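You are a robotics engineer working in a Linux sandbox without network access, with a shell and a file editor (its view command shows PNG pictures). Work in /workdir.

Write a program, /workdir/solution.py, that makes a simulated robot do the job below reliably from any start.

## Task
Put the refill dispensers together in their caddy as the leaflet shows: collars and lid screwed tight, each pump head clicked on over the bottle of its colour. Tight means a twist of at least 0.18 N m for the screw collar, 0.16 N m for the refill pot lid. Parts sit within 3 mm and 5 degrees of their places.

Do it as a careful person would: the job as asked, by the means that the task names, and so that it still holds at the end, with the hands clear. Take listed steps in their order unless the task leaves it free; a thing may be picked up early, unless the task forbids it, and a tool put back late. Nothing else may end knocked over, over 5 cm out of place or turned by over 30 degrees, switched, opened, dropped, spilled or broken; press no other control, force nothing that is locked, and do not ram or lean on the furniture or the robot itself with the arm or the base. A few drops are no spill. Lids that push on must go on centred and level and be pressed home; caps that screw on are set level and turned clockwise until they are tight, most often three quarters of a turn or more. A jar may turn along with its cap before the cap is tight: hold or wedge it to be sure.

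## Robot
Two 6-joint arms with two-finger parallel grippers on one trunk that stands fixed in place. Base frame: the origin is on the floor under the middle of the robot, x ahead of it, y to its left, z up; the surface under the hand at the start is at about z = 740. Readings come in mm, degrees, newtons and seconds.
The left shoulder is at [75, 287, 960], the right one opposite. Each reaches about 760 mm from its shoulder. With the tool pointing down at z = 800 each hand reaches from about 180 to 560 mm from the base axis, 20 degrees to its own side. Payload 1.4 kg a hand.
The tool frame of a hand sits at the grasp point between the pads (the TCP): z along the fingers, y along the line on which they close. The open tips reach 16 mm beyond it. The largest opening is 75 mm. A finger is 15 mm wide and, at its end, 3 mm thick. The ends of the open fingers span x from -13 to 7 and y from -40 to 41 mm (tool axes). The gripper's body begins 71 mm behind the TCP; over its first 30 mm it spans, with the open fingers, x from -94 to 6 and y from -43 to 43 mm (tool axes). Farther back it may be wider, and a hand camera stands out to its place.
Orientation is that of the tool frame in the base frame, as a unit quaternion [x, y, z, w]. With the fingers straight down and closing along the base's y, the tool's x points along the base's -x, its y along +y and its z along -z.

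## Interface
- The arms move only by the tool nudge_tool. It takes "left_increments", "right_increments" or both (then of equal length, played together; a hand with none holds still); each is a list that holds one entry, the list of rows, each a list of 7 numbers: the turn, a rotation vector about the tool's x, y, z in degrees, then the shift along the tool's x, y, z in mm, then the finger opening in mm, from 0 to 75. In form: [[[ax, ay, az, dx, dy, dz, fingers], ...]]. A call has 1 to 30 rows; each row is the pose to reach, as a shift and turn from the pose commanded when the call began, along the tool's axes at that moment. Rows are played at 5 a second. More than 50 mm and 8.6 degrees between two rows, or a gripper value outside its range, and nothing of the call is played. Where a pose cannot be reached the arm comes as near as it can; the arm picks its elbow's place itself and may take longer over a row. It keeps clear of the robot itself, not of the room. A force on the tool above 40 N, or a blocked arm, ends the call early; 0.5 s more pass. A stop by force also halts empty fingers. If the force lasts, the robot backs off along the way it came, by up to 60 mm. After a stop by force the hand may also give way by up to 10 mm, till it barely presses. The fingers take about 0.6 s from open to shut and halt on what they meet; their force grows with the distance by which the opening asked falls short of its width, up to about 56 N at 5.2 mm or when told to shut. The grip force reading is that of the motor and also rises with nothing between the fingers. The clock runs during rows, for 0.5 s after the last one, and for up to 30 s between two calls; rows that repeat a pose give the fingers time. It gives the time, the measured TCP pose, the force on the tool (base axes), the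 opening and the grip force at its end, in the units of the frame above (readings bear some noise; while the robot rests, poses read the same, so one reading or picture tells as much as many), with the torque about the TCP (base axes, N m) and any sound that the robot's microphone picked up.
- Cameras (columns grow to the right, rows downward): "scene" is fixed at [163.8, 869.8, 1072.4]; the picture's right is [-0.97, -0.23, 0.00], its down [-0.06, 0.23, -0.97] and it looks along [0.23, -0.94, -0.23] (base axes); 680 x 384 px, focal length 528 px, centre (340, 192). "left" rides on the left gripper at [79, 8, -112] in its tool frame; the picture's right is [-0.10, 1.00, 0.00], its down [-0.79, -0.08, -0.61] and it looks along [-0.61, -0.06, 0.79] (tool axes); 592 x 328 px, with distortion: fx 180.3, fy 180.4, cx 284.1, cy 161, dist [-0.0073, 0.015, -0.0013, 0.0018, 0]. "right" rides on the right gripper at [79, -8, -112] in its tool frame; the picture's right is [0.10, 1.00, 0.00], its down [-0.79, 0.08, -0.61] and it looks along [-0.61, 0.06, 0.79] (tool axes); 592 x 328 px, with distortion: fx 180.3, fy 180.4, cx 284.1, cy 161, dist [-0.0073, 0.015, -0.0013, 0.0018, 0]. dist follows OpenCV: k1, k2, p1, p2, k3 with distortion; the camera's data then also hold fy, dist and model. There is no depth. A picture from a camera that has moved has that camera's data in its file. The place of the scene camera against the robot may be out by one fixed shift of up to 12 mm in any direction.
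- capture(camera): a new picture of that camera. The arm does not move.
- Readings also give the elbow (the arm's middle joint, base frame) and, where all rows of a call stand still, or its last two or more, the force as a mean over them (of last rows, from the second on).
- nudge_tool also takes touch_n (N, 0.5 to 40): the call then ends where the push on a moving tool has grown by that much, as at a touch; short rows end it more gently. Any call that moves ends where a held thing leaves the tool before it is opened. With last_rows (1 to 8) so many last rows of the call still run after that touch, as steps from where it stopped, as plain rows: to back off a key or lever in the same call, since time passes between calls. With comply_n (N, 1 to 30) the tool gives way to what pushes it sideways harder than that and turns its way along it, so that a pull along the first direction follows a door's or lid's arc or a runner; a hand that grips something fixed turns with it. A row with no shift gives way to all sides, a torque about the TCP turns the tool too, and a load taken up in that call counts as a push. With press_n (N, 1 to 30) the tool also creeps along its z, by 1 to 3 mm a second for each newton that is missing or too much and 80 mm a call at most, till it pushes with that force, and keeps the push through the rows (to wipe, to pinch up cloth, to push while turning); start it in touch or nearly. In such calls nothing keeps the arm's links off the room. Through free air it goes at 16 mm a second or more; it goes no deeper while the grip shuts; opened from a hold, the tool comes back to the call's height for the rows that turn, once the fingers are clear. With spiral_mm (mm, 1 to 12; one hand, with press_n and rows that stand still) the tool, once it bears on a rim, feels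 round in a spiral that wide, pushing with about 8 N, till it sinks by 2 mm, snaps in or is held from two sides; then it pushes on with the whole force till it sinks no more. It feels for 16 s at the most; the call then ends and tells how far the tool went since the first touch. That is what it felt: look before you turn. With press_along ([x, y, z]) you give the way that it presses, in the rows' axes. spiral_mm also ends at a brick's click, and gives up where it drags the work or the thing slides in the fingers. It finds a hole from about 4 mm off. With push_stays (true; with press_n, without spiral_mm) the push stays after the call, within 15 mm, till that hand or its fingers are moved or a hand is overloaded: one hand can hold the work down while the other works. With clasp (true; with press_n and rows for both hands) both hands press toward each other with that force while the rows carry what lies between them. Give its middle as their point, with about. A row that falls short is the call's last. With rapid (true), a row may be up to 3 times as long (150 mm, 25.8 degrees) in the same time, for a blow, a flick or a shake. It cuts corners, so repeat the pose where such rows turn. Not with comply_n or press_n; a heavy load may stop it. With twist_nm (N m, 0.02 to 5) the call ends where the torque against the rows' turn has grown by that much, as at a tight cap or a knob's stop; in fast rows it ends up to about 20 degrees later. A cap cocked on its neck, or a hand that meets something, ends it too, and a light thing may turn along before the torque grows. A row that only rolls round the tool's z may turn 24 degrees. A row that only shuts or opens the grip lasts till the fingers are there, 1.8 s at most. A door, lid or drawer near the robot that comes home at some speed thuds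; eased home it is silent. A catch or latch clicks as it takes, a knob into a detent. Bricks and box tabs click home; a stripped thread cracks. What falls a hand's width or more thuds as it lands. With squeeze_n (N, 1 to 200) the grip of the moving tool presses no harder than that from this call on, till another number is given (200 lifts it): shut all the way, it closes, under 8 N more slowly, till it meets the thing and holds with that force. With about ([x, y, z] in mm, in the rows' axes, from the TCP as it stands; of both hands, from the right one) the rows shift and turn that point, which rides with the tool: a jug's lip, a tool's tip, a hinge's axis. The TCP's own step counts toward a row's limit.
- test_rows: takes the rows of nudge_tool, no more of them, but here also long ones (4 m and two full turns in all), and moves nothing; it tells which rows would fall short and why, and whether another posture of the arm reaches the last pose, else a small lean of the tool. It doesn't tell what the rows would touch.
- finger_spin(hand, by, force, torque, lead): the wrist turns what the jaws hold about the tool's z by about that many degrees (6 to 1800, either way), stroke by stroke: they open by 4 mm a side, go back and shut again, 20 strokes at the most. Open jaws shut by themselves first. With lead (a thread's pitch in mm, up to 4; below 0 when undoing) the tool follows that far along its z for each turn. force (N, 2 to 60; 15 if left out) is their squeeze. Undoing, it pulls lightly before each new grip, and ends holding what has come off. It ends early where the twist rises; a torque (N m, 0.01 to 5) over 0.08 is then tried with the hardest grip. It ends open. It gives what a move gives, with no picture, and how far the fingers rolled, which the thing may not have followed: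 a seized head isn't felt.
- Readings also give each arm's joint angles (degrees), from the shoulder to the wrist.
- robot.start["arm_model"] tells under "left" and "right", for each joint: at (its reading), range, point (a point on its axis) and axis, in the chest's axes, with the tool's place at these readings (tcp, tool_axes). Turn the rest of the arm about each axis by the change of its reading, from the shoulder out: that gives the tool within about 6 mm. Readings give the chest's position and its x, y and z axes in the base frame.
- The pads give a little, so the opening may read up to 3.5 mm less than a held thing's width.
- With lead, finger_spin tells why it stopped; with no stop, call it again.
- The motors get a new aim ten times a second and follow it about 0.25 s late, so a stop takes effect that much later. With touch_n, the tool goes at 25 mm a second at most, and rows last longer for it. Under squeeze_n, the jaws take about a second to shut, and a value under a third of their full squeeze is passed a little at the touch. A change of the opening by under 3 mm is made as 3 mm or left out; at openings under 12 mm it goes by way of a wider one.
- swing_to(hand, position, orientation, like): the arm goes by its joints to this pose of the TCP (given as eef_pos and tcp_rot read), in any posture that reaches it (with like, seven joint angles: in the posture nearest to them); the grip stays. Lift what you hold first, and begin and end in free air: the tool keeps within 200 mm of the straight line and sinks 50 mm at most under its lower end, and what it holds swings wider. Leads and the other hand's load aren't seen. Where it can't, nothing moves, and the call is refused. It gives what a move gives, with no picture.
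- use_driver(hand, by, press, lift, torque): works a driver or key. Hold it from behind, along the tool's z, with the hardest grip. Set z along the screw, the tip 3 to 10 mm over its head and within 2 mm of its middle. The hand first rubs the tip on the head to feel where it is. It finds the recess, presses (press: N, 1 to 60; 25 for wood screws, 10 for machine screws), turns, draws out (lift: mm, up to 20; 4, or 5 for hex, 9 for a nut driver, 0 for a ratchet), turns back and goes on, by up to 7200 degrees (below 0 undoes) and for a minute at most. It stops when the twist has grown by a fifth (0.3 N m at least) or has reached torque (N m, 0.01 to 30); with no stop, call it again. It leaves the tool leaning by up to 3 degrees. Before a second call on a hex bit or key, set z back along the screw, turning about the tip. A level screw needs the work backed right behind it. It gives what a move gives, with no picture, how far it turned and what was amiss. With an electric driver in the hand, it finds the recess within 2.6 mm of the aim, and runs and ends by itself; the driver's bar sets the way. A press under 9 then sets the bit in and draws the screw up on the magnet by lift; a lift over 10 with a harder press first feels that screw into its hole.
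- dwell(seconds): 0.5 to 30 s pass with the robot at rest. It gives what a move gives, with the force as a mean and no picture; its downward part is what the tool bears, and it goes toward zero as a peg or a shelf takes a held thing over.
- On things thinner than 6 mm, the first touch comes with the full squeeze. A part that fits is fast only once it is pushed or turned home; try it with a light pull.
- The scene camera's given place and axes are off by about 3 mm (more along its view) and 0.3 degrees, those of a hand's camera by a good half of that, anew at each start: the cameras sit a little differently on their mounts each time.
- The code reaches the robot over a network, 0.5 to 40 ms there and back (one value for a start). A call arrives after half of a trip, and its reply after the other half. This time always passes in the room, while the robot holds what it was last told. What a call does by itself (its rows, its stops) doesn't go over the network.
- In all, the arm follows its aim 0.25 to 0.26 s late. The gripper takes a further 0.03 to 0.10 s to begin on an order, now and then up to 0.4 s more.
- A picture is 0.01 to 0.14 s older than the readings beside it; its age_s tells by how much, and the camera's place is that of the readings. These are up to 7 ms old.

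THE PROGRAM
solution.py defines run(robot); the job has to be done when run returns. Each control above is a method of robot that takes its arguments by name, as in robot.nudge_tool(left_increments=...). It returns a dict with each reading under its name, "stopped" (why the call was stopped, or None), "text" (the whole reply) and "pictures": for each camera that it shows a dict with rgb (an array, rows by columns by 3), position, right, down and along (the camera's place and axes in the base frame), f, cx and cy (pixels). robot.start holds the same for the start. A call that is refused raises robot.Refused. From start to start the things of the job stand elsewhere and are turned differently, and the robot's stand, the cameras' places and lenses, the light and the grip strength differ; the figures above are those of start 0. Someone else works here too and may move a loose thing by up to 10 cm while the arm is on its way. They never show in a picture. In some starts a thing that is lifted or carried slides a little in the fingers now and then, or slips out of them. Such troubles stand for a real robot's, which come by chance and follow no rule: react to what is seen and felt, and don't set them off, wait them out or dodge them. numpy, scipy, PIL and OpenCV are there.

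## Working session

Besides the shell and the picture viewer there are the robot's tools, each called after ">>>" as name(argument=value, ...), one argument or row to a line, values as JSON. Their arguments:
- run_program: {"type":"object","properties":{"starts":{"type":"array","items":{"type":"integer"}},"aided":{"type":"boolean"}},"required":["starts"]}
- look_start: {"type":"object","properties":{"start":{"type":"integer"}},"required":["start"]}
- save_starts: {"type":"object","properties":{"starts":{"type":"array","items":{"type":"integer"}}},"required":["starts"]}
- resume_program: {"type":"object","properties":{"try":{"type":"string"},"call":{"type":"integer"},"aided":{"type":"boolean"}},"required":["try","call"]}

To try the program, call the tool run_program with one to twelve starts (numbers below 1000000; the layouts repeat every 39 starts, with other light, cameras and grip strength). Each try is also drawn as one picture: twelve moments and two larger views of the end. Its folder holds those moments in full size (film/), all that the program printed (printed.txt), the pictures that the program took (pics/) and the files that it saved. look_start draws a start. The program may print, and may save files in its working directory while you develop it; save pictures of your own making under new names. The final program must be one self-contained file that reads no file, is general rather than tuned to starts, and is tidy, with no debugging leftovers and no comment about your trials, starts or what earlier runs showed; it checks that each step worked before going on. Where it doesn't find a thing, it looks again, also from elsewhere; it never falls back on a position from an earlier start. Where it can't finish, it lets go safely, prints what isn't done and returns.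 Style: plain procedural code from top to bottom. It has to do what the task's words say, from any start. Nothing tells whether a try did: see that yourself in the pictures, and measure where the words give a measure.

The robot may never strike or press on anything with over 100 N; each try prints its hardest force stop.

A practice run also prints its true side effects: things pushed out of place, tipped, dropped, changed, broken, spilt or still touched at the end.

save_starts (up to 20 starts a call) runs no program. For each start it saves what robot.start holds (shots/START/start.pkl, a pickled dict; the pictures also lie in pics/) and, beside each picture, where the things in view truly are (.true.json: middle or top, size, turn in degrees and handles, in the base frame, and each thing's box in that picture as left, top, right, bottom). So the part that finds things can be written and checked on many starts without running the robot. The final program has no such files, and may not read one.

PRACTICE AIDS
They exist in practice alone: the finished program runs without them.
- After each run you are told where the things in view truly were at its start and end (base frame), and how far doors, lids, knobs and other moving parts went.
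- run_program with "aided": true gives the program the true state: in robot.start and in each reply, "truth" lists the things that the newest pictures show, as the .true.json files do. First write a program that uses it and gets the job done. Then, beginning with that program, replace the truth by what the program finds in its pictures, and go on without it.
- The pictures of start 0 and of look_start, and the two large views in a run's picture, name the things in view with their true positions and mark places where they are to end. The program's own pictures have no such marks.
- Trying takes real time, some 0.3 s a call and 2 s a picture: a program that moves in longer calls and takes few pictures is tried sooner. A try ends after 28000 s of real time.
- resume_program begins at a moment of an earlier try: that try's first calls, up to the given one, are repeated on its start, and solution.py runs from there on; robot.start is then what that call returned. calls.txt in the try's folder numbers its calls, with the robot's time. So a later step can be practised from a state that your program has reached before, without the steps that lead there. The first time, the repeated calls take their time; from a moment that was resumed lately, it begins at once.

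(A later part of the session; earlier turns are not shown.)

```bash
cd /workdir && cat src/55_finding.py src/60_clear.py src/62_looking.py
```

```text
# ---------------------------------------------------------------- finding things

CELL = 3.0
XS, YS = np.arange(130, 740, CELL), np.arange(-690, 690, CELL)
NUMBERS = itertools.count()
LYING = rot_x(90)
# The ways in which a kind of thing can rest, as turns from upright.
RESTS = {"bottle": [np.eye(3), LYING], "pot": [np.eye(3), LYING, rot_x(180)],
         "lid": [np.eye(3), rot_x(180)], "collar": [np.eye(3), LYING, rot_x(180)],
         "head": [np.eye(3), rot_x(180), LYING @ rot_z(76.5), LYING @ rot_z(-76.5)], "insert": [rot_x(83.5)],
         "caddy": [np.eye(3)]}
UPRIGHT = {"bottle": 0.15, "pot": 0.2, "lid": 0.08, "collar": 0.08, "head": 0.04, "insert": 0.0}  # how much likelier that is


def new_thing(kind, T=None, colour=None):
    thing = SimpleNamespace(number=next(NUMBERS), kind=kind, T=T, colour=colour, halo=1.5, held=None, match=1.0, seat=None)
    S.things.append(thing)
    return thing


def things_of(*kinds):
    return [thing for thing in S.things if thing.kind in kinds and thing.T is not None]


@functools.lru_cache(None)
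def hulls(kind):
    """The corners of each convex piece of a thing."""
    return [np.array([high[0] * heading(a) + z * UP for a in range(0, 360, 30) for z in (low[2], high[2])] if is_round
                     else list(itertools.product(*zip(low, high)))) for is_round, low, high in SOLIDS[kind]]


def silhouette(view, kind, T, corner=(0, 0), size=None):
    """The pixels that a thing at pose T covers, in the whole picture or in a window of it."""
    mask = np.zeros(size or view.free.shape, np.uint8)
    for points in hulls(kind):
        points = apply(T, points)
        if ((points - view.camera[:3, 3]) @ view.camera[:3, 2]).min() > 5:
            pixels = np.clip(project(view.lens, view.camera, points) - corner, -2000, 2000)
            cv2.fillConvexPoly(mask, cv2.convexHull(np.round(8 * pixels).astype(np.int32)), 1, shift=3)
    return mask


def unexplained(view, thing):
    """The part of a picture in which neither the gripper nor another known thing shows."""
    covered = sum(silhouette(view, other.kind, other.T) for other in things_of("rack", *RESTS) if other is not thing)
    return (view.free > 0) & (cv2.dilate(covered, np.ones((3, 3), np.uint8)) == 0)


def share_maps(views, names, z, masks=None):
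    """For each colour and each cell of a level plane, the share of the views that show the colour there."""
    grid = np.stack(np.broadcast_arrays(XS[:, None], YS[None, :], float(z)), -1)
    total = np.zeros(grid.shape[:2] + (len(names) + 1,))
    for view, mask in zip(views, masks or [view.free > 0 for view in views]):
        layers = np.dstack([mask & colours(view)[name] for name in names] + [mask]).astype(np.float32)
        ray = view.camera[:3, 3] - grid
        steepness = np.maximum(ray[..., 2], 0) / np.linalg.norm(ray, axis=2)
        total += sample(layers, project(view.lens, view.camera, grid)) * (steepness ** 3 * (steepness > 0.25))[..., None]
    return np.moveaxis(total[..., :-1] / (total[..., -1:] + 0.01), -1, 0).astype(np.float32)


def best_patch(layers, yaws, allowed):
    """The level pose at which rectangles, each (map, x from, x to, y from, y to, weight), hold the most."""
    best, reach = (-np.inf, None), 80
    offsets = np.stack(np.meshgrid(*[CELL * np.arange(-reach, reach + 1)] * 2, indexing="ij"), -1)
    for yaw in yaws:
        x, y = np.moveaxis(offsets @ rot_z(yaw)[:2, :2], -1, 0)
        score = 0
        for image, x0, x1, y0, y1, weight in layers:
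            inside = np.clip(np.minimum.reduce([x - x0, x1 - x, y - y0, y1 - y]) / CELL + 0.5, 0, 1)
            score = score + cv2.filter2D(image, -1, (weight * inside).astype(np.float32), borderType=cv2.BORDER_CONSTANT)
        i, j = np.unravel_index(np.where(allowed, score, -np.inf).argmax(), score.shape)
        if score[i, j] > best[0]:
            best = score[i, j], pose([XS[i], YS[j], TABLE], rot_z(yaw))
    return best[1]


def find_furniture(views):
    """Finds the boards, the rack, the leaflet, the walls, the cloth and the table's front edge."""
    wood, grey, white = share_maps(views, ("wood", "grey", "white"), TABLE + 4)
    x, y = np.meshgrid(XS, YS, indexing="ij")
    new_thing("shelf", np.eye(4))
    for kind, side in (("tray", y > 0), ("board", y < 0)):
        a, b = extent(kind)[1][:2]
        layers = [(grey - wood, -a, a, -b, b, 1), (wood, -a - 20, a + 20, -b - 20, b + 20, 1), (wood, -a, a, -b, b, -1)]
        board = new_thing(kind, best_patch(layers, range(-120, -59, 2), side))
        board.T = fit_edges(board, board.T, views, [4, 4, 0.1, 0.01, 0.01, 2], (4, 3, 2, 2)).T
    new_thing("rack", board.T @ pose([0, RACK_Y, BOARD_TOP]))
    layers = [(white - wood, -210, 210, 0, 25, 1), (wood - white, -235, 235, -25, 0, 1),
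              (wood - white, -250, -215, 0, 25, 1), (wood - white, 215, 250, 0, 25, 1)]
    new_thing("leaflet", best_patch(layers, range(-110, -69, 2), x > 450))
    pink = share_maps(views, ("pink",), TABLE + 25)[0]
    cloth = cv2.erode((pink > 0.7).astype(np.uint8), cv2.getStructuringElement(cv2.MORPH_ELLIPSE, (21, 21)))
    rim = cloth > cv2.erode(cloth, np.ones((3, 3), np.uint8))
    for place in np.c_[x[rim], y[rim]]:
        if all(np.linalg.norm(place - other.T[:2, 3]) > 35 for other in things_of("cloth")):
            new_thing("cloth", pose([*place, TABLE]))
    middle = (XS > board.T[0, 3] - 150) & (XS < board.T[0, 3] + 100)
    walled = ((grey + white)[middle] > 0.5).mean(0) > 0.6
    for turn, side, near in ((0, 1, things_of("tray")[0]), (180, -1, board)):
        beyond = side * YS[walled & (side * (YS - near.T[1, 3]) > 150)]
        new_thing("wall", pose([400, side * (beyond.min(initial=700) - 8), TABLE], rot_z(turn)))
    front = XS[(wood[:, np.abs(YS) < 300] > 0.7).mean(1) > 0.6].min()
    patches = cv2.connectedComponents((pink > 0.5).astype(np.uint8))[1]
    S.table = (x > front) & ~np.isin(patches, patches[cloth > 0])


def ground_at(points):
    """The height of the table or board under points."""
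    on_board = [(np.abs(apply(inverse(board.T), points)[..., :2]) < extent(board.kind)[1][:2]).all(-1)
                for board in things_of("tray", "board")]
    return TABLE + BOARD_TOP * np.any(on_board, 0)


def middle_of(kind):
    return UP * extent(kind)[0][2]


def centre(thing):
    return apply(thing.T, middle_of(thing.kind))


def resting(kind, R, place):
    """The pose of a thing, turned by R, that rests with its middle over a place."""
    lowest = (np.vstack(hulls(kind)) @ R[2]).min()
    return pose([*(place[:2] - R[:2] @ middle_of(kind)), ground_at([*place[:2], TABLE]) - lowest], R)


def likeness(thing, T, windows):
    """How well a thing at pose T matches a patch of its colour in the windows, from 0 to 1; each may be a little off."""
    both = either = 0.0
    for w in windows:
        shape = silhouette(w.view, thing.kind, T, w.corner, w.open.shape)
        inside, around = (cv2.matchTemplate(w.padded, mask.astype(np.float32), cv2.TM_CCORR)
                          for mask in (shape, cv2.dilate(shape, w.margin) - shape))
        shown = np.count_nonzero(shape & w.open)
        best = (w.discount * inside / (shown + around + 1)).argmax()
        both += w.weight * min(inside.flat[best], shown) * w.discount.flat[best]
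        either += w.weight * (shown + around.flat[best])
    return both / max(either, 1e-9)


def windows_round(thing, point, views, masks):
    """The best few views of a point, each cut down to what lies near it."""
    windows, radius = [], np.linalg.norm(np.vstack(hulls(thing.kind)) - middle_of(thing.kind), axis=1).max() + 7
    cross = np.vstack([np.eye(3), -np.eye(3)])
    for view, mask in zip(views, masks):
        ray = point - view.camera[:3, 3]
        distance, squareness = np.linalg.norm(ray), unit(ray) @ view.camera[:3, 2] * -unit(ray)[2]
        around = project(view.lens, view.camera, point + radius * cross @ view.camera[:3, :3].T)
        low, high = np.clip([around.min(0), around.max(0) + 1], 0, mask.shape[::-1]).astype(int)
        core = sample(mask.astype(np.float32), project(view.lens, view.camera, point + 0.35 * radius * cross)).mean()
        if core > 0.6 and squareness > 0.25 and (high - low).min() > 4:
            cut = np.s_[low[1]:high[1], low[0]:high[0]]
            colour = (colours(view)[thing.colour] & mask)[cut].astype(np.uint8)
            gap = int((3600 if thing.kind in ("bottle", "pot") else 400) / distance) // 2 * 2 + 1
            colour = cv2.morphologyEx(np.pad(colour, gap), cv2.MORPH_CLOSE, np.ones((gap, gap), np.uint8))[gap:-gap, gap:-gap] & mask[cut]
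            shifts = np.arange(-3, 4) * distance / view.lens["f"]
            windows.append(SimpleNamespace(view=view, corner=low, open=mask[cut], padded=np.pad(colour, 3).astype(np.float32),
                                           margin=np.ones((int(1000 / distance) * 2 + 3,) * 2, np.uint8), rank=distance / (core ** 2 * squareness),
                                           discount=1 - 0.004 * np.add.outer(shifts ** 2, shifts ** 2),
                                           weight=(core * squareness) ** 2 / np.prod(np.ptp(around, axis=0)) / distance))
    return sorted(windows, key=lambda w: w.rank)[:4]


def climb(thing, R, place, windows):
    """Shifts and turns a resting thing for as long as it covers its colour better."""
    x = np.array([place[0], place[1], 0.0])
    best = likeness(thing, resting(thing.kind, R, x), windows)
    for size in (5, 2.5, 1.2):
        for step in size * np.vstack([np.diag([1, 1, 3]), np.diag([-1, -1, -3])]):
            for _ in range(4):
                score = likeness(thing, resting(thing.kind, rot_z((x + step)[2]) @ R, x + step), windows)
                if score <= best:
                    break
                x, best = x + step, score
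    return best, resting(thing.kind, rot_z(x[2]) @ R, x)


def spots_for(thing, views, masks):
    """The places where the views show a patch of the thing's colour and about its size."""
    size, points = min(extent(thing.kind)[1][0], 16) / CELL, []
    taken = [other for other in things_of("leaflet", "wall", "cloth", *RESTS) if other is not thing]
    for z in TABLE + np.array({"bottle": (70, 25), "pot": (50, 25)}.get(thing.kind, (13,))):
        share = share_maps(views, (thing.colour,), z, masks)[0]
        score = cv2.GaussianBlur(share, (0, 0), 0.6 * size) - cv2.GaussianBlur(share, (0, 0), 2.5 * size)
        peaks = np.argwhere(S.table & (score > 0.08) & (score == cv2.dilate(score, np.ones((11, 11), np.uint8))))
        spots = [np.array([XS[i], YS[j], TABLE + 4 + middle_of(thing.kind)[2]]) for i, j in sorted(peaks, key=lambda p: -score[tuple(p)])]
        points += [spot for spot in spots if all(gap_to(other, np.r_[spot, 0][None]) > 3 for other in taken)
                   and all(np.linalg.norm(spot - point) > 8 for point in points)][:5]
    return points


def edge_match(thing, T, views):
    """The pose near T that the views bear out by their edges, each on its own, and how well they do."""
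    others = [other for other in things_of("rack", *RESTS) if other is not thing]
    fits = [fit_edges(thing, T, [view], [3, 3, 0.3, 0.1, 0.1, 8], (4, 3, 2, 2), others, SWELL[thing.kind]) for view in views]
    step = np.median([difference(fit.T, T) for fit in fits], 0) * [1, 1, 0, 0, 0, 1]
    return sum(fit.match * fit.count for fit in fits) / (sum(fit.count for fit in fits) + 5), moved(T, step)


def find(thing, views, near=None):
    """Looks for a thing that rests on the table or a board, and notes its pose; tells whether it is there."""
    masks, found, checked = [unexplained(view, thing) for view in views], [], []
    for point in spots_for(thing, views, masks):
        windows = windows_round(thing, point, views, masks)
        for rest in RESTS[thing.kind] if windows and (near is None or np.linalg.norm((point - near)[:2]) < 25) else ():
            turns = sorted((rot_z(yaw) @ rest for yaw in range(0, 360, 20)),
                           key=lambda R: -likeness(thing, resting(thing.kind, R, point), windows))
            found.append((*climb(thing, turns[0], point, windows), windows))
    for score, T, windows in sorted(found, key=lambda item: -item[0])[:5]:
        for yaw in (0, -25, 25) if thing.kind in ("bottle", "pot") else (0,):
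            match, fitted = edge_match(thing, turned(T, apply(T, middle_of(thing.kind)), yaw * UP), [w.view for w in windows[:3]])
            checked.append((score + match + UPRIGHT[thing.kind] * (T[2, 2] > 0.9), score, match, fitted))
    checked.sort(key=lambda item: -item[0])
    note("  find", thing.kind, thing.colour, [(round(float(m), 2), round(float(s), 2), T[:2, 3].round().tolist(), round(tilt_of(T))) for t, s, m, T in checked[:5]])
    if not checked or checked[0][0] < 1.1 or checked[0][2] < 0.42:
        return False
    thing.score, _, _, thing.T = checked[0]
    thing.seat = None
    return True
# ---------------------------------------------------------------- keeping clear

@functools.lru_cache(None)
def gripper_balls(opening):
    """Balls that make up the hand, as rows of centre and radius in the tool frame."""
    balls = []
    for z in (16, 10, 3, -4, -12, -20, -29, -38, -48, -56, -62, -70):
        front = np.interp(-z, (-16, 20, 48, 62), (-6, -42, -74, -94))
        thick = np.interp(-z, (-16, 20, 48, 62), (3, 11, 19, 24))
        for share in np.linspace(0, 1, int((7 - front) / 12) + 2):
            for outward in (0, thick + share * (3 - thick)):
                balls += [(7 + share * (front - 7), side * (opening / 2 + outward), z, 0) for side in (-1, 1)]
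    balls += [(x, y, -86, 16) for x in (-79, -56, -32, -9) for y in (-28, -9, 9, 28)]
    balls += [(-44, 0, -120, 32), (-44, 0, -166, 45), (87, 0, -123, 25)] + [(x, 0, -127, 8) for x in (5, 25, 45)]
    return np.array(balls)


@functools.lru_cache(None)
def thing_balls(kind):
    """Points on a thing's skin, in the form of gripper_balls."""
    points = []
    for is_round, low, high in SOLIDS[kind]:
        for z in np.linspace(low[2], high[2], int((high[2] - low[2]) / 12) + 2):
            if is_round:
                points += [high[0] * heading(angle) + z * UP for angle in range(0, 360, 45)]
            else:
                xs, ys = (np.linspace(low[i], high[i], int((high[i] - low[i]) / 14) + 2) for i in (0, 1))
                points += [(x, y, z) for x in xs for y in ys[[0, -1]]] + [(x, y, z) for x in xs[[0, -1]] for y in ys]
    return np.c_[points, np.zeros(len(points))]


def placed(T, balls):
    return np.c_[apply(T, balls[:, :3]), balls[:, 3]]


def gap_to(thing, balls):
    """The least distance between balls and a thing."""
    local = (balls[:, :3] - thing.T[:3, 3]) @ thing.T[:3, :3]
    nearest = np.inf
    for is_round, low, high in SOLIDS[thing.kind]:
        out = np.abs(local - (low + high) / 2) - (high - low) / 2
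        if is_round:
            out = np.c_[np.hypot(local[:, 0], local[:, 1]) - high[0], out[:, 2]]
        distance = np.linalg.norm(np.maximum(out, 0), axis=1) + np.minimum(out.max(1), 0)
        nearest = min(nearest, (distance - balls[:, 3]).min())
    return nearest


def clearance(balls, skip=()):
    """The least distance between balls and the things that stand about, up to 40."""
    nearest = 40.0
    low, high = (balls[:, :3] - balls[:, 3:]).min(0) - nearest, (balls[:, :3] + balls[:, 3:]).max(0) + nearest
    for thing in things_of("shelf", "leaflet", "wall", "cloth", "rack", *RESTS):
        if thing.held is None and thing not in skip:
            middle, half = extent(thing.kind)
            middle, half = apply(thing.T, middle), np.abs(thing.T[:3, :3]) @ half
            if (middle + half > low).all() and (middle - half < high).all():
                nearest = min(nearest, gap_to(thing, balls))
    return nearest


def headroom(balls):
    """How far the lowest ball is over the table or a board."""
    return (balls[:, 2] - balls[:, 3] - ground_at(balls[:, :3])).min()


def hand_balls(hand):
    """The hand with what it holds."""
    balls, load = gripper_balls(round(width(hand))), S.holding[hand]
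    return balls if load is None else np.vstack([balls, placed(load.held, thing_balls(load.kind))])


def drawn_in(hand, T):
    """The pose, brought toward the shoulder as far as the arm's reach asks for; or None."""
    inward = unit((shoulder(hand) - T[:3, 3]) * [1, 1, 0])
    for distance in range(0, 160, 10):
        nearer = pose(T[:3, 3] + distance * inward, T[:3, :3])
        if joint_room(joints_at(hand, nearer)) > 3:
            return nearer
    return None


def travel(hand, goal, opening=None):
    """Takes the hand up, across and down to the goal, no higher than it must go to clear everything."""
    if S.working not in (None, hand):
        travel(S.working, parking_pose(S.working))
    S.working = hand
    start, balls = aim(hand), hand_balls(hand)
    if opening is not None:
        balls = np.vstack([balls, gripper_balls(round(opening))])
    enough = min(4, *(clearance(placed(T, balls)) - 1 for T in (start, goal)))
    ways = []
    for height in np.arange(min(start[2, 3], goal[2, 3]), 1100, 20):
        a, b = (drawn_in(hand, raised(T, max(height - T[2, 3], 0))) for T in (start, goal))
        up, down = (None, None) if a is None or b is None else (straight(hand, start, a, 25), straight(hand, b, goal, 20))
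        if up and down:
            qa, qb = up[-1], joints_at(hand, b)
            across = np.vstack([placed(tool_at(hand, q), balls) for q in np.linspace(qa, qb, 4 + int(np.abs(qb - qa).max() / 2.5))])
            ends = clearance(np.vstack([placed(tool_at(hand, q), balls) for q in up + down]))
            lack = max(17 - min(clearance(across), headroom(across)), 0) + 3 * max(enough - ends, 0)
            ways.append((lack, up + sweep(hand, qa, qb) + down))
            if lack == 0:
                break
    lack, joints = min(ways, key=lambda way: way[0], default=(np.inf, None))
    if lack > 0:
        note("  travel lacks", round(lack, 1))
    if lack > 25:
        raise Mishap("there is no free way")
    play(hand, joints + joints[-1:], opening)


def stance_cost(hand, T, opening, rise, skip=(), wanted=12.0):
    """How bad it is to come down from a height to pose T and work there; infinite where it cannot be done."""
    q = joints_at(hand, T)
    room = joint_room(q)
    if room < 4 or (room := min(room, joint_room(joints_at(hand, raised(T, rise))))) < 4:
        return np.inf
    balls = placed(T, gripper_balls(round(opening)))
    column = np.vstack([balls + [0, 0, z, 0] for z in np.linspace(0, rise, int(np.ceil(rise / 15)) + 1)])
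    gap = min(clearance(column, skip), headroom(balls[balls[:, 3] > 0]))
    if gap < wanted / 4:
        return np.inf
    return (max(22 - room, 0) / 12) ** 2 + (3 * max(1 - gap / wanted, 0)) ** 2 + (q[5] / 100) ** 2
# ---------------------------------------------------------------- looking closely

def viewpoint(target, distance, skip=(), direction=None):
    """The best hand and pose for a picture of a point, if asked from a direction; and how bad they are."""
    best = np.inf, None, None
    points = target + 8 * np.vstack([np.eye(3), -np.eye(3)])
    blinds = [thing for thing in things_of("rack", *RESTS) if thing not in skip]
    for hand, yaw, pitch, lean, extra in itertools.product(SIDE, (0, -35, 35, -70, 70), (12, 25, 0, 38), (19, 7), (0, 35, 70)):
        R = tool_axes(bearing(target - shoulder(hand)) + yaw, pitch)
        ray = R @ rot_y(-lean) @ UP
        eye = target - (distance + extra) * ray
        cost = 0.5 * (hand != S.working) + (extra / 40) ** 2
        cost += 12 * (1 + ray @ direction) if direction is not None else (yaw / 90) ** 2 + ((pitch + lean - 30) / 25) ** 2
        T = pose(eye - R @ MOUNT[hand][:3, 3], R)
        if cost < best[0] and (cost := cost + stance_cost(hand, T, 75, 0, wanted=35)) < best[0]:
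            hidden = [is_hidden(apply(inverse(b.T), eye), apply(inverse(b.T), points), b.kind, 3) for b in blinds]
            best = min(best, (cost + 8 * np.any(hidden, 0).mean(), hand, T), key=lambda option: option[0])
    return best


def look_at(target, distance, skip=(), direction=None):
    _, hand, T = viewpoint(target, distance, skip, direction)
    if hand is None:
        raise Mishap("no hand can get a view of the place")
    travel(hand, T, 75)
    return look(hand)


def slant(angle):
    """The direction of a camera that looks down at a slant, from the robot's side or by an angle beside it."""
    return unit(UP - 0.6 * heading(angle))


def standing(thing, loose):
    """The freedoms of a thing that stands on something."""
    is_round = thing.kind in ("lid", "collar", "insert") and abs(thing.T[2, 2]) > 0.9
    return [loose, loose, 0.3, 0.1, 0.1, 0.01 if is_round else loose * (3 if thing.kind == "head" else 1)]


def refit(thing, views, spread, reaches=(4, 3, 2, 2), scatter=0.0):
    """Fits a thing anew near where it is thought to be; tells whether the views bear that out."""
    others = [other for other in things_of("rack", *RESTS) if other is not thing]
    starts = [thing.T] + [pose(scatter * heading(angle)) @ thing.T for angle in range(0, 360, 60) if scatter]
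    fits = [fit_edges(thing, T, views, spread, reaches, others, swell=SWELL[thing.kind]) for T in starts]
    fit = max(fits, key=lambda fit: fit.match)
    note("  refit", thing.kind, fit.count, round(fit.match, 2), round(fit.size, 3), difference(fit.T, thing.T))
    if fit.count < 12 or fit.match < 0.45:
        return False
    thing.T, thing.match = fit.T, fit.match
    return True


def sweeps(last):
    """Ever more pictures in which to look for a thing: round its last place, then all over the table."""
    if last is not None:
        yield [look_at(last, 300, direction=slant(angle)) for angle in (-50, 50)]
    board, tray = things_of("board")[0], things_of("tray")[0]
    sides = [(board, -1), (tray, 1)] if last is None or last[1] < 0 else [(tray, 1), (board, -1)]
    for near, side in sides:
        yield [look_at(near.T[:3, 3] + [x, side * y, 0], 270, direction=unit(UP - [0.4, 0, 0]))
               for x, y in ((-90, 110), (150, 90), (150, -90), (-90, -110), (-60, -280), (120, -280))]


def locate(thing):
    """Finds a loose thing from close by, and looks farther round where it is not at its last place."""
    last = None if thing.T is None else centre(thing)
    distance = 190 + np.linalg.norm(extent(thing.kind)[1])
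    views = [] if last is None else [look_at(last, distance, [thing])]
    if views and thing.kind == "insert" and thing.T[2, 2] > 0.9 and refit(thing, views, standing(thing, 3), scatter=4):
        return
    if views and find(thing, views, last) and thing.score > 1.5 and thing.T[2, 2] > 0.9:
        return
    for views in itertools.chain([views] if views else [], sweeps(last)):
        if find(thing, views):
            place = centre(thing)
            close = [look_at(place, distance, [thing], slant(angle)) for angle in (-45, 45)]
            if find(thing, close, place):
                return
    thing.T = None
    raise Mishap("it is not to be seen")


def follow_caddy():
    """Moves what sits in the caddy along with it."""
    for thing in S.things:
        if thing.seat is not None:
            thing.T = seat_at(*thing.seat)


def seat_at(pocket, height):
    return S.caddy.T @ pose([POCKETS[pocket], 0, POCKET_FLOOR + height])


def locate_caddy():
    """Finds the caddy from close by, and looks farther round where it is not at its last place."""
    caddy, last = S.caddy, centre(S.caddy)
    inside = [caddy] + [thing for thing in S.things if thing.seat]
    views = [look_at(last, 260, inside)]
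    found = refit(caddy, views, standing(caddy, 5), (6, 4, 3, 2, 2)) and caddy.match > 0.75
    for views in () if found else itertools.chain([views], sweeps(last)):
        sightings = [sight_caddy(view, [guess for _, guess in caddy_guesses(view)]) for view in views]
        for sighting in sorted(filter(None, sightings), key=lambda s: -s.match)[:1]:
            yaw = bearing(caddy.T[:, 0])
            caddy.T = pose([*sighting.T[:2, 3], TABLE], rot_z(yaw + wrap(bearing(sighting.T[:, 0]) - yaw, 180)))
            follow_caddy()
            found = refit(caddy, [look_at(centre(caddy), 260, inside)], standing(caddy, 5), (6, 4, 3, 2, 2))
        if found:
            break
    if not found:
        raise Mishap("the caddy is not to be seen")
    follow_caddy()


def lettering(view, side):
    """How much more fine detail the middle of a long side of the caddy has than the wood round it."""
    along, up = np.meshgrid(np.arange(-60, 60.1, 0.5), np.arange(4, 26.1, 0.5))
    face = apply(S.caddy.T, np.stack([along, np.full_like(along, 38 * side), up], -1))
    light = np.log(sample(view.image.mean(2), project(view.lens, view.camera, face), cv2.INTER_CUBIC) + 4)
    detail = np.abs(cv2.GaussianBlur(light, (0, 0), 1.5, sigmaY=2.5) - cv2.GaussianBlur(light, (0, 0), 6, sigmaY=2.5))
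    band = np.abs(up - 15) < 5
    return np.percentile(detail[band & (np.abs(along) < 26)], 75) / np.percentile(detail[np.abs(along) > 32], 75)


def find_front():
    """Tells the caddy's front by its logo, and turns its pose round where that is on the other side."""
    caddy, votes = S.caddy, []
    faces = [(side, apply(caddy.T, [0, 38 * side, 15]), unit(1.3 * side * caddy.T[:3, 1] + UP)) for side in (-1, 1)]
    side, middle, direction = min(faces, key=lambda face: viewpoint(face[1], 150, [caddy], face[2])[0])
    for turn in (0, -25, 25):
        view = look_at(middle, 150, [caddy], rot_z(turn) @ direction)
        if not refit(caddy, [view], standing(caddy, 5), (6, 4, 3, 2, 2)):
            raise Mishap("it is not where it was")
        votes.append(np.log(lettering(view, side) / 1.7))
        note("  lettering", side, np.exp(votes[-1]) * 1.7)
        if abs(sum(votes)) > 0.35:
            break
    if (sum(votes) > 0) == (side > 0):
        caddy.T = caddy.T @ pose([0, 0, 0], rot_z(180))
```

```bash
cd /workdir && cat src/65_grips.py src/70_handling.py
```

```text
# ---------------------------------------------------------------- choosing grips

# Width, height of the pads' middle over the foot, and how far that point lies beyond the TCP.
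GRIP = {"bottle": (40, 60, 0), "pot": (40, 35, 7), "lid": (43.4, 10, 8), "collar": (30, 10, 8),
        "head": (18, 10, 8), "insert": (12, 94.5, 8), "caddy": (21, 23, 6)}
# From what height a thing is taken, and from what height it is put.
RISE = {"bottle": (60, 45), "pot": (50, 45), "lid": (45, 30), "collar": (45, 50), "head": (45, 30),
        "insert": (95, 100), "caddy": (45, 20)}
# After what turn about its axis a thing looks the same, as far as grips go.
PERIOD = {"bottle": 90, "pot": 90, "lid": 15, "collar": 15, "insert": 15, "head": 360, "caddy": 360}
ENDWISE = (13.5, 166.5, 193.5, 346.5)  # grips on a head from its back to the tip of its nozzle


def grips(kind):
    """The grips on a kind of thing, as the hand's yaw and pitch in the thing's frame."""
    yaws = {"caddy": (90, 270), "head": (65, 90, 115, 262, 270, 278) + ENDWISE}.get(kind, range(0, 360, PERIOD[kind]))
    low, high = {"caddy": (7.5, 45), "insert": (-45, 60)}.get(kind, (-180, 180))
    return itertools.product(yaws, np.arange(low, high, 7.5))


def grip_width(kind, yaw):
    return 35 if yaw in ENDWISE else GRIP[kind][0]


@functools.lru_cache(None)
def grip_pose(kind, yaw, pitch):
    """The tool's pose in the frame of a thing that it grips."""
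    _, height, beyond = GRIP[kind]
    R = tool_axes(yaw, pitch)
    if yaw in ENDWISE:
        return pose([0, -8.5, 13] - R @ [-4, 0, 10], R)
    return pose(height * UP - beyond * R[:, 2], R)


def sinking(T, opening):
    """By how much a pose has to be raised for the fingers to stay off the ground."""
    return max(1 - headroom(placed(T, gripper_balls(round(opening)))), 0)


def stack_at(T):
    """The things that stand on the upright axis through pose T."""
    return [thing for thing in things_of(*RESTS) if np.linalg.norm((thing.T - T)[:2, 3]) < 8]


def stances(thing, places, putting, seated=False):
    """For each hand and grip, the cheapest of the places (cost, pose) at which it can take or put the thing."""
    kind, best = thing.kind, {}
    for extra, T in places:
        skip = [thing] + (stack_at(T) if seated else []) + (things_of("rack") if kind == "insert" and T[2, 2] > 0.9 else [])
        for yaw, pitch in grips(kind):
            P, opening = T @ grip_pose(kind, yaw, pitch), grip_width(kind, yaw) + (10 if putting else 17)
            if P[2, 2] > -0.55 or abs(P[2, 1]) > 0.1 or seated and yaw in ENDWISE:
                continue
            sink = sinking(P, opening) if P[2, 3] < TABLE + 45 else 0
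            base = extra + ((180 - tilt_of(P)) / 28) ** 2 + (sink / (4 if putting else 1.7)) ** 2
            base += 1.5 * np.cos(np.radians(yaw)) ** 2 * seated + 2 * (yaw in ENDWISE)
            for hand in SIDE:
                known = best.get((hand, yaw, pitch), (np.inf,))[0]
                if sink < (9 if putting else 4) and base < known:
                    cost = base + stance_cost(hand, raised(P, sink), opening, RISE[kind][putting], skip)
                    if cost < known:
                        best[hand, yaw, pitch] = cost, T
    return best


def link(kind, takes, puts, slack=(0,)):
    """The cheapest way to take and put with one grip; the thing may be let go askew by the slack."""
    ends, plan = {}, SimpleNamespace(cost=np.inf)
    for ((hand, yaw, pitch), (cost, T)), askew in itertools.product(puts.items(), slack):
        key, end = (hand, yaw % PERIOD[kind], wrap(pitch + askew)), (cost + (askew / 7) ** 2, (yaw, pitch), T)
        ends[key] = min(ends.get(key, end), end, key=lambda option: option[0])
    for (hand, yaw, pitch), (cost, _) in takes.items():
        more, put, T = ends.get((hand, yaw % PERIOD[kind], pitch), (np.inf, None, None))
        if cost + more < plan.cost:
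            plan = SimpleNamespace(cost=cost + more, hand=hand, take=(yaw, pitch), put=put, goal=T,
                                   turn=grip_pose(kind, *put) @ inverse(grip_pose(kind, yaw, pitch)))
    return plan


def room_map(skip):
    """For each cell of the table, how far it is to the nearest thing or edge."""
    free = S.table.astype(np.uint8)
    for thing in things_of("tray", "board", "leaflet", "wall", "rack", *RESTS):
        for points in hulls(thing.kind) if thing is not skip else ():
            cells = cv2.convexHull(np.round((apply(thing.T, points)[:, 1::-1] - [YS[0], XS[0]]) / CELL).astype(np.int32))
            cv2.drawContours(free, [cells], 0, 0, 1 if thing.kind in ("tray", "board") else -1)
    return CELL * cv2.distanceTransform(free, cv2.DIST_L2, 5)


def room_for(kind, R, spots, room):
    """How much room a thing, turned by R, has on each of the spots."""
    points = spots[:, None] + ((thing_balls(kind)[:, :3] - middle_of(kind)) @ R.T)[:, :2]
    return sample(room, (points[..., ::-1] - [YS[0], XS[0]]) / CELL).min(1)


def free_places(thing, R, room, count):
    """Places (cost, pose) in easy reach where the thing, turned by R, has room to rest."""
    spots = np.array(list(itertools.product(range(270, 520, 15), range(-480, 481, 15))), float)
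    gaps = room_for(thing.kind, R, spots, room)
    costs = (np.maximum(45 - gaps, 0) / 16) ** 2 + np.where(gaps > 9, 0, np.inf)
    costs += (np.linalg.norm(spots - centre(thing)[:2], axis=1) / 300) ** 2
    costs += np.min([((np.linalg.norm(spots - shoulder(hand)[:2], axis=1) - 350) / 70) ** 2 for hand in SIDE], 0)
    places = []
    while len(places) < count and costs.min() < np.inf:
        spot = spots[costs.argmin()]
        places.append((costs.min(), resting(thing.kind, R, spot)))
        costs[np.linalg.norm(spots - spot, axis=1) < 70] = np.inf
    return places


def plan_relay(thing, takes, puts):
    """The best move to another place on the table, from where the thing can go on or at least lies better."""
    kind, room, best = thing.kind, room_map(thing), SimpleNamespace(total=np.inf)
    for rest in sorted(RESTS[kind], key=lambda R: -R[2, 2]):
        yaws = range(0, PERIOD[kind] if rest[2, 2] > 0.9 else 360, 30)
        places = sorted((place for yaw in yaws for place in free_places(thing, rot_z(yaw) @ rest, room, 3)), key=lambda p: p[0])
        for cost, T in places if rest[2, 2] > thing.T[2, 2] - 0.2 and rest[2, 2] < thing.T[2, 2] + 1.3 else ():
            dead_end = 40 + tilt_of(T) / 2
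            if cost + 2 + dead_end * (rest[2, 2] < 0.9) * (best.total < 40) < best.total:
                plan = link(kind, takes, stances(thing, [(cost, T)], True), (0, -7.5, 7.5, -15, 15) if kind != "caddy" else (0,))
                if plan.cost < best.total:
                    plan.total = plan.cost + min(link(kind, stances(thing, [(0, T)], False), puts).cost, dead_end)
                    best = min(best, plan, key=lambda option: option.total)
    return best


def caddy_places():
    """Places (cost, pose) for the caddy at which both hands can work on it."""
    room, places = room_map(S.caddy), []
    spots = np.array(list(itertools.product(range(300, 481, 15), range(-150, 166, 15))), float)
    for yaw in range(0, 181, 10):
        pockets = spots[:, None] + np.outer(POCKETS, heading(yaw)[:2])
        left, right = (np.linalg.norm(pockets - shoulder(hand)[:2], axis=2) for hand in SIDE)
        costs = (np.maximum(np.c_[right[:, :3] - 400, left[:, :3] - 460, left[:, 3] - 420], 0) ** 2).sum(1) / 40 ** 2
        costs += (np.maximum(320 - pockets[..., 0], 0) ** 2).sum(1) / 25 ** 2 + 2 * np.cos(np.radians(yaw)) ** 2
        gaps = room_for("caddy", rot_z(yaw), spots, room)
        costs += (np.maximum(35 - gaps, 0) / 14) ** 2
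        places += [(cost, pose([*spot, TABLE], rot_z(yaw))) for cost, spot, gap in zip(costs, spots, gaps) if gap > 11]
    return sorted(places, key=lambda place: place[0])[:10]
# ---------------------------------------------------------------- taking and putting

SQUEEZE = {"bottle": 200, "pot": 200, "lid": 30, "collar": 30, "head": 200, "insert": 25, "caddy": 200}
WEIGHT = {"bottle": 0.8, "pot": 0.5, "lid": 0.1, "collar": 0.1, "head": 0.1, "insert": 0.1, "caddy": 1.5}


def held_pose(hand):
    return tool(hand) @ S.holding[hand].held


def measure_load(thing, view, T, before):
    """The pose of a thing in the fingers of a tool at T; it may have slid down and tipped about their line."""
    others, swell = [other for other in things_of("rack", *RESTS) if other is not thing], SWELL[thing.kind]
    pads = pose(apply(T, [0, 0, GRIP[thing.kind][2]]), rot_z(bearing(T[:, 1]) - 90))
    tips = thing.kind in ("bottle", "pot", "insert")
    firm = fit_edges(thing, before, [view], [0.15, 0.4, 0.15, 0.2, 0.2, 0.3], (2, 2), others, swell, pads)
    slid = max((fit_edges(thing, turned(raised(before, -slide), pads[:3, 3], tilt * pads[:3, 1]), [view],
                          [0.15, 0.4, 2, 0.2, 2 if tips else 0.5, 0.3], (3, 2, 2), others, swell, pads)
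                for slide in (0, 3, 6, 9, 12) for tilt in ((0, -4, 4) if tips else (0,))),
               key=lambda fit: fit.match - 0.006 * np.abs(difference(fit.T, before)[2:]).sum())
    drift = np.abs(difference(firm.T, before)[:3]).max()
    return slid if slid.match > max(firm.match + 0.1 - 0.15 * (drift > 1), 0.6) and slid.T[2, 3] < before[2, 3] + 1 else firm


def check_load(hand):
    """Takes a picture and measures anew how the held thing lies in the fingers."""
    thing, view, T = S.holding[hand], look(hand), tool(hand)
    fit = measure_load(thing, view, T, held_pose(hand))
    note("  load", thing.kind, fit.count, round(fit.match, 2), round(fit.size, 3), difference(fit.T, held_pose(hand)), width(hand))
    thing.T, thing.held = fit.T, inverse(T) @ fit.T
    return view


def shut_on(hand, expected, squeeze):
    """Shuts the fingers; opens them again where they do not hold something of the expected width."""
    opening = S.opening[hand]
    set_fingers(hand, 0, squeeze_n=squeeze)
    if not -5 < width(hand) - expected < 3:
        found = width(hand)
        set_fingers(hand, opening)
        raise Mishap(f"the fingers shut to {found:.0f} mm instead of {expected:.0f} mm")


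def pick(thing, plan):
    """Comes down on a thing with two looks on the way, grips it and lifts it."""
    hand, kind, views = plan.hand, thing.kind, []
    grip, size = grip_pose(kind, *plan.take), grip_width(kind, plan.take[0])

    def over(height):
        return raised(thing.T @ grip, height + sinking(thing.T @ grip, size + 17))

    travel(hand, over(45), size + 17)
    for height, reaches in ((12, (6, 4, 3, 2, 2)), (0, (4, 3, 2, 2))):
        views.append(look(hand))
        if not refit(thing, views[-1:], standing(thing, 4), reaches) or not refit(thing, views, standing(thing, 2)):
            raise Mishap("it is not where it was")
        creep(hand, over(height), 12 if height else 4)
    settle(hand, over(0), 0.8)
    shut_on(hand, size, SQUEEZE[kind])
    refit(thing, [look(hand)], standing(thing, 1.5))
    thing.held, thing.seat, S.holding[hand] = inverse(tool(hand)) @ thing.T, None, thing
    note("  shut", width(hand), difference(thing.held, inverse(grip)))
    S.load[hand] = torques(hand, S.q[hand], UP * WEIGHT[kind], np.zeros(3)) / STIFFNESS
    shift(hand, UP * (92 if kind == "insert" and thing.T[2, 2] > 0.9 else 25), pace=12)
    check_load(hand)


def empty(hand):
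    thing = S.holding[hand]
    thing.T = held_pose(hand)
    thing.held, S.holding[hand], S.load[hand] = None, None, np.zeros(6)


def withdraw(hand, height):
    """Lifts the hand straight up, as far as the arm's reach lets it."""
    for rise in range(int(height), 0, -5):
        if straight(hand, aim(hand), raised(tool(hand), rise)):
            go(hand, raised(tool(hand), rise), pace=12)
            return


def let_go(hand, rise=45):
    opening = min(width(hand) + 12, 75)
    empty(hand)
    set_fingers(hand, opening)
    withdraw(hand, rise)


def bear(hand, T, force, radii=(0, 0), turns=0.0):
    """Pushes the held thing down with a force at its pose T, circling from one radius to the other."""
    held, rows = S.holding[hand].held, []
    shares = np.linspace(0, 1, int(7 * turns))
    offsets = [np.interp(s, (0, 1), radii) * heading(360 * turns * s) for s in shares] + [np.zeros(3)] * 3
    for offset in offsets:
        q = joints_at(hand, moved(T @ inverse(held), np.r_[offset, 0, 0, 0]))
        if joint_room(q) < 0:
            raise Mishap("a pose is out of reach")
        rows.append(q + S.load[hand] + torques(hand, q, -UP * force, held[:3, 3]) / STIFFNESS)
    play(hand, filled(hand, rows, 5, 1.2))


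def relax(hand):
    """Takes a push off slowly."""
    play(hand, filled(hand, [S.q[hand] + S.load[hand]] * 2, 8, 2))


def hold_at(hand, T, tolerance=0.6):
    held = S.holding[hand].held
    settle(hand, T @ inverse(held), tolerance, held[:3, 3])


def set_down(hand, T, rest):
    """Puts the held thing on the table at pose T, from which it settles into the resting pose."""
    thing = S.holding[hand]
    T = resting(thing.kind, T[:3, :3], apply(rest, middle_of(thing.kind)))
    travel(hand, raised(T, 22) @ inverse(thing.held))
    check_load(hand)
    T = raised(T, sinking(T @ inverse(thing.held), width(hand) + 12))
    creep(hand, raised(T, 1) @ inverse(thing.held))
    bear(hand, T, 1 + WEIGHT[thing.kind])
    let_go(hand, 60)
    thing.T = rest


def fetch(thing, goals, seated):
    """Takes a thing up so that it can be put at one of the goals; where no grip does, it is moved on the table first."""
    for _ in range(4):
        locate_caddy() if thing is S.caddy else locate(thing)
        takes, puts = stances(thing, [(0, thing.T)], False), stances(thing, goals(), True, seated)
        plan = link(thing.kind, takes, puts)
        relay = plan_relay(thing, takes, puts) if plan.cost > 14 and takes else SimpleNamespace(total=np.inf)
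        note(" plan", thing.kind, thing.colour, centre(thing), round(tilt_of(thing.T)), round(bearing(thing.T[:, 0])), len(takes), len(puts),
             [(round(p.cost, 1), p.hand, p.take, p.put, p.goal[:3, 3]) for p in (plan, relay) if hasattr(p, "hand")], relay.total)
        if plan.cost < relay.total + 6:
            pick(thing, plan)
            return plan
        if relay.total == np.inf:
            break
        pick(thing, relay)
        set_down(relay.hand, relay.goal @ relay.turn, relay.goal)
    raise Mishap("no grip takes it there")


def put_aside(hand):
    """Puts the held thing on a free spot of the table, or an insert back into the rack."""
    thing = S.holding[hand]
    thing.T, room = held_pose(hand), room_map(thing)
    if thing.kind == "insert":
        places = [(0, T) for T in rack_places() if not [other for other in stack_at(T) if other is not thing]]
    else:
        rest = min(RESTS[thing.kind], key=lambda R: -R[2] @ thing.T[2, :3])
        places = [place for yaw in range(0, 360, 45) for place in free_places(thing, rot_z(yaw) @ rest, room, 3)]
    turns = [pose([0, 0, 0], rot_z(yaw)) for yaw in (range(0, 360, 30) if thing.kind == "insert" else (0,))]
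    options = [(cost + stance_cost(hand, T @ turn @ inverse(thing.held), width(hand) + 12, RISE[thing.kind][1], things_of("rack") * (thing.kind == "insert")), T @ turn)
               for cost, T in places for turn in turns]
    cost, T = min(options, key=lambda option: option[0], default=(np.inf, None))
    if cost == np.inf:
        raise Mishap("there is no place to put it")
    if thing.kind == "insert":
        travel(hand, raised(T, 92) @ inverse(thing.held))
        hold_at(hand, raised(T, 85))
        hold_at(hand, raised(T, 22))
        bear(hand, T, 1.5, (1, 3), 2)
        let_go(hand)
    else:
        set_down(hand, T, T)


def rack_places():
    return [things_of("rack")[0].T @ pose([along, 0, 10]) for along in RACK_HOLES]


def recover():
    """Gets the working hand empty and clear after a mishap."""
    hand = S.working
    thing = S.holding[hand]
    if thing is not None and width(hand) < 3:
        empty(hand)
        thing.T = resting(thing.kind, RESTS[thing.kind][0], centre(thing))
    relax(hand)
    if S.holding[hand] is None and S.opening[hand] == 0:
        set_fingers(hand, min(width(hand) + 12, 75))
    withdraw(hand, 50 if S.holding[hand] is None else RISE[thing.kind][1])
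    if S.holding[hand] is not None:
        put_aside(hand)
```

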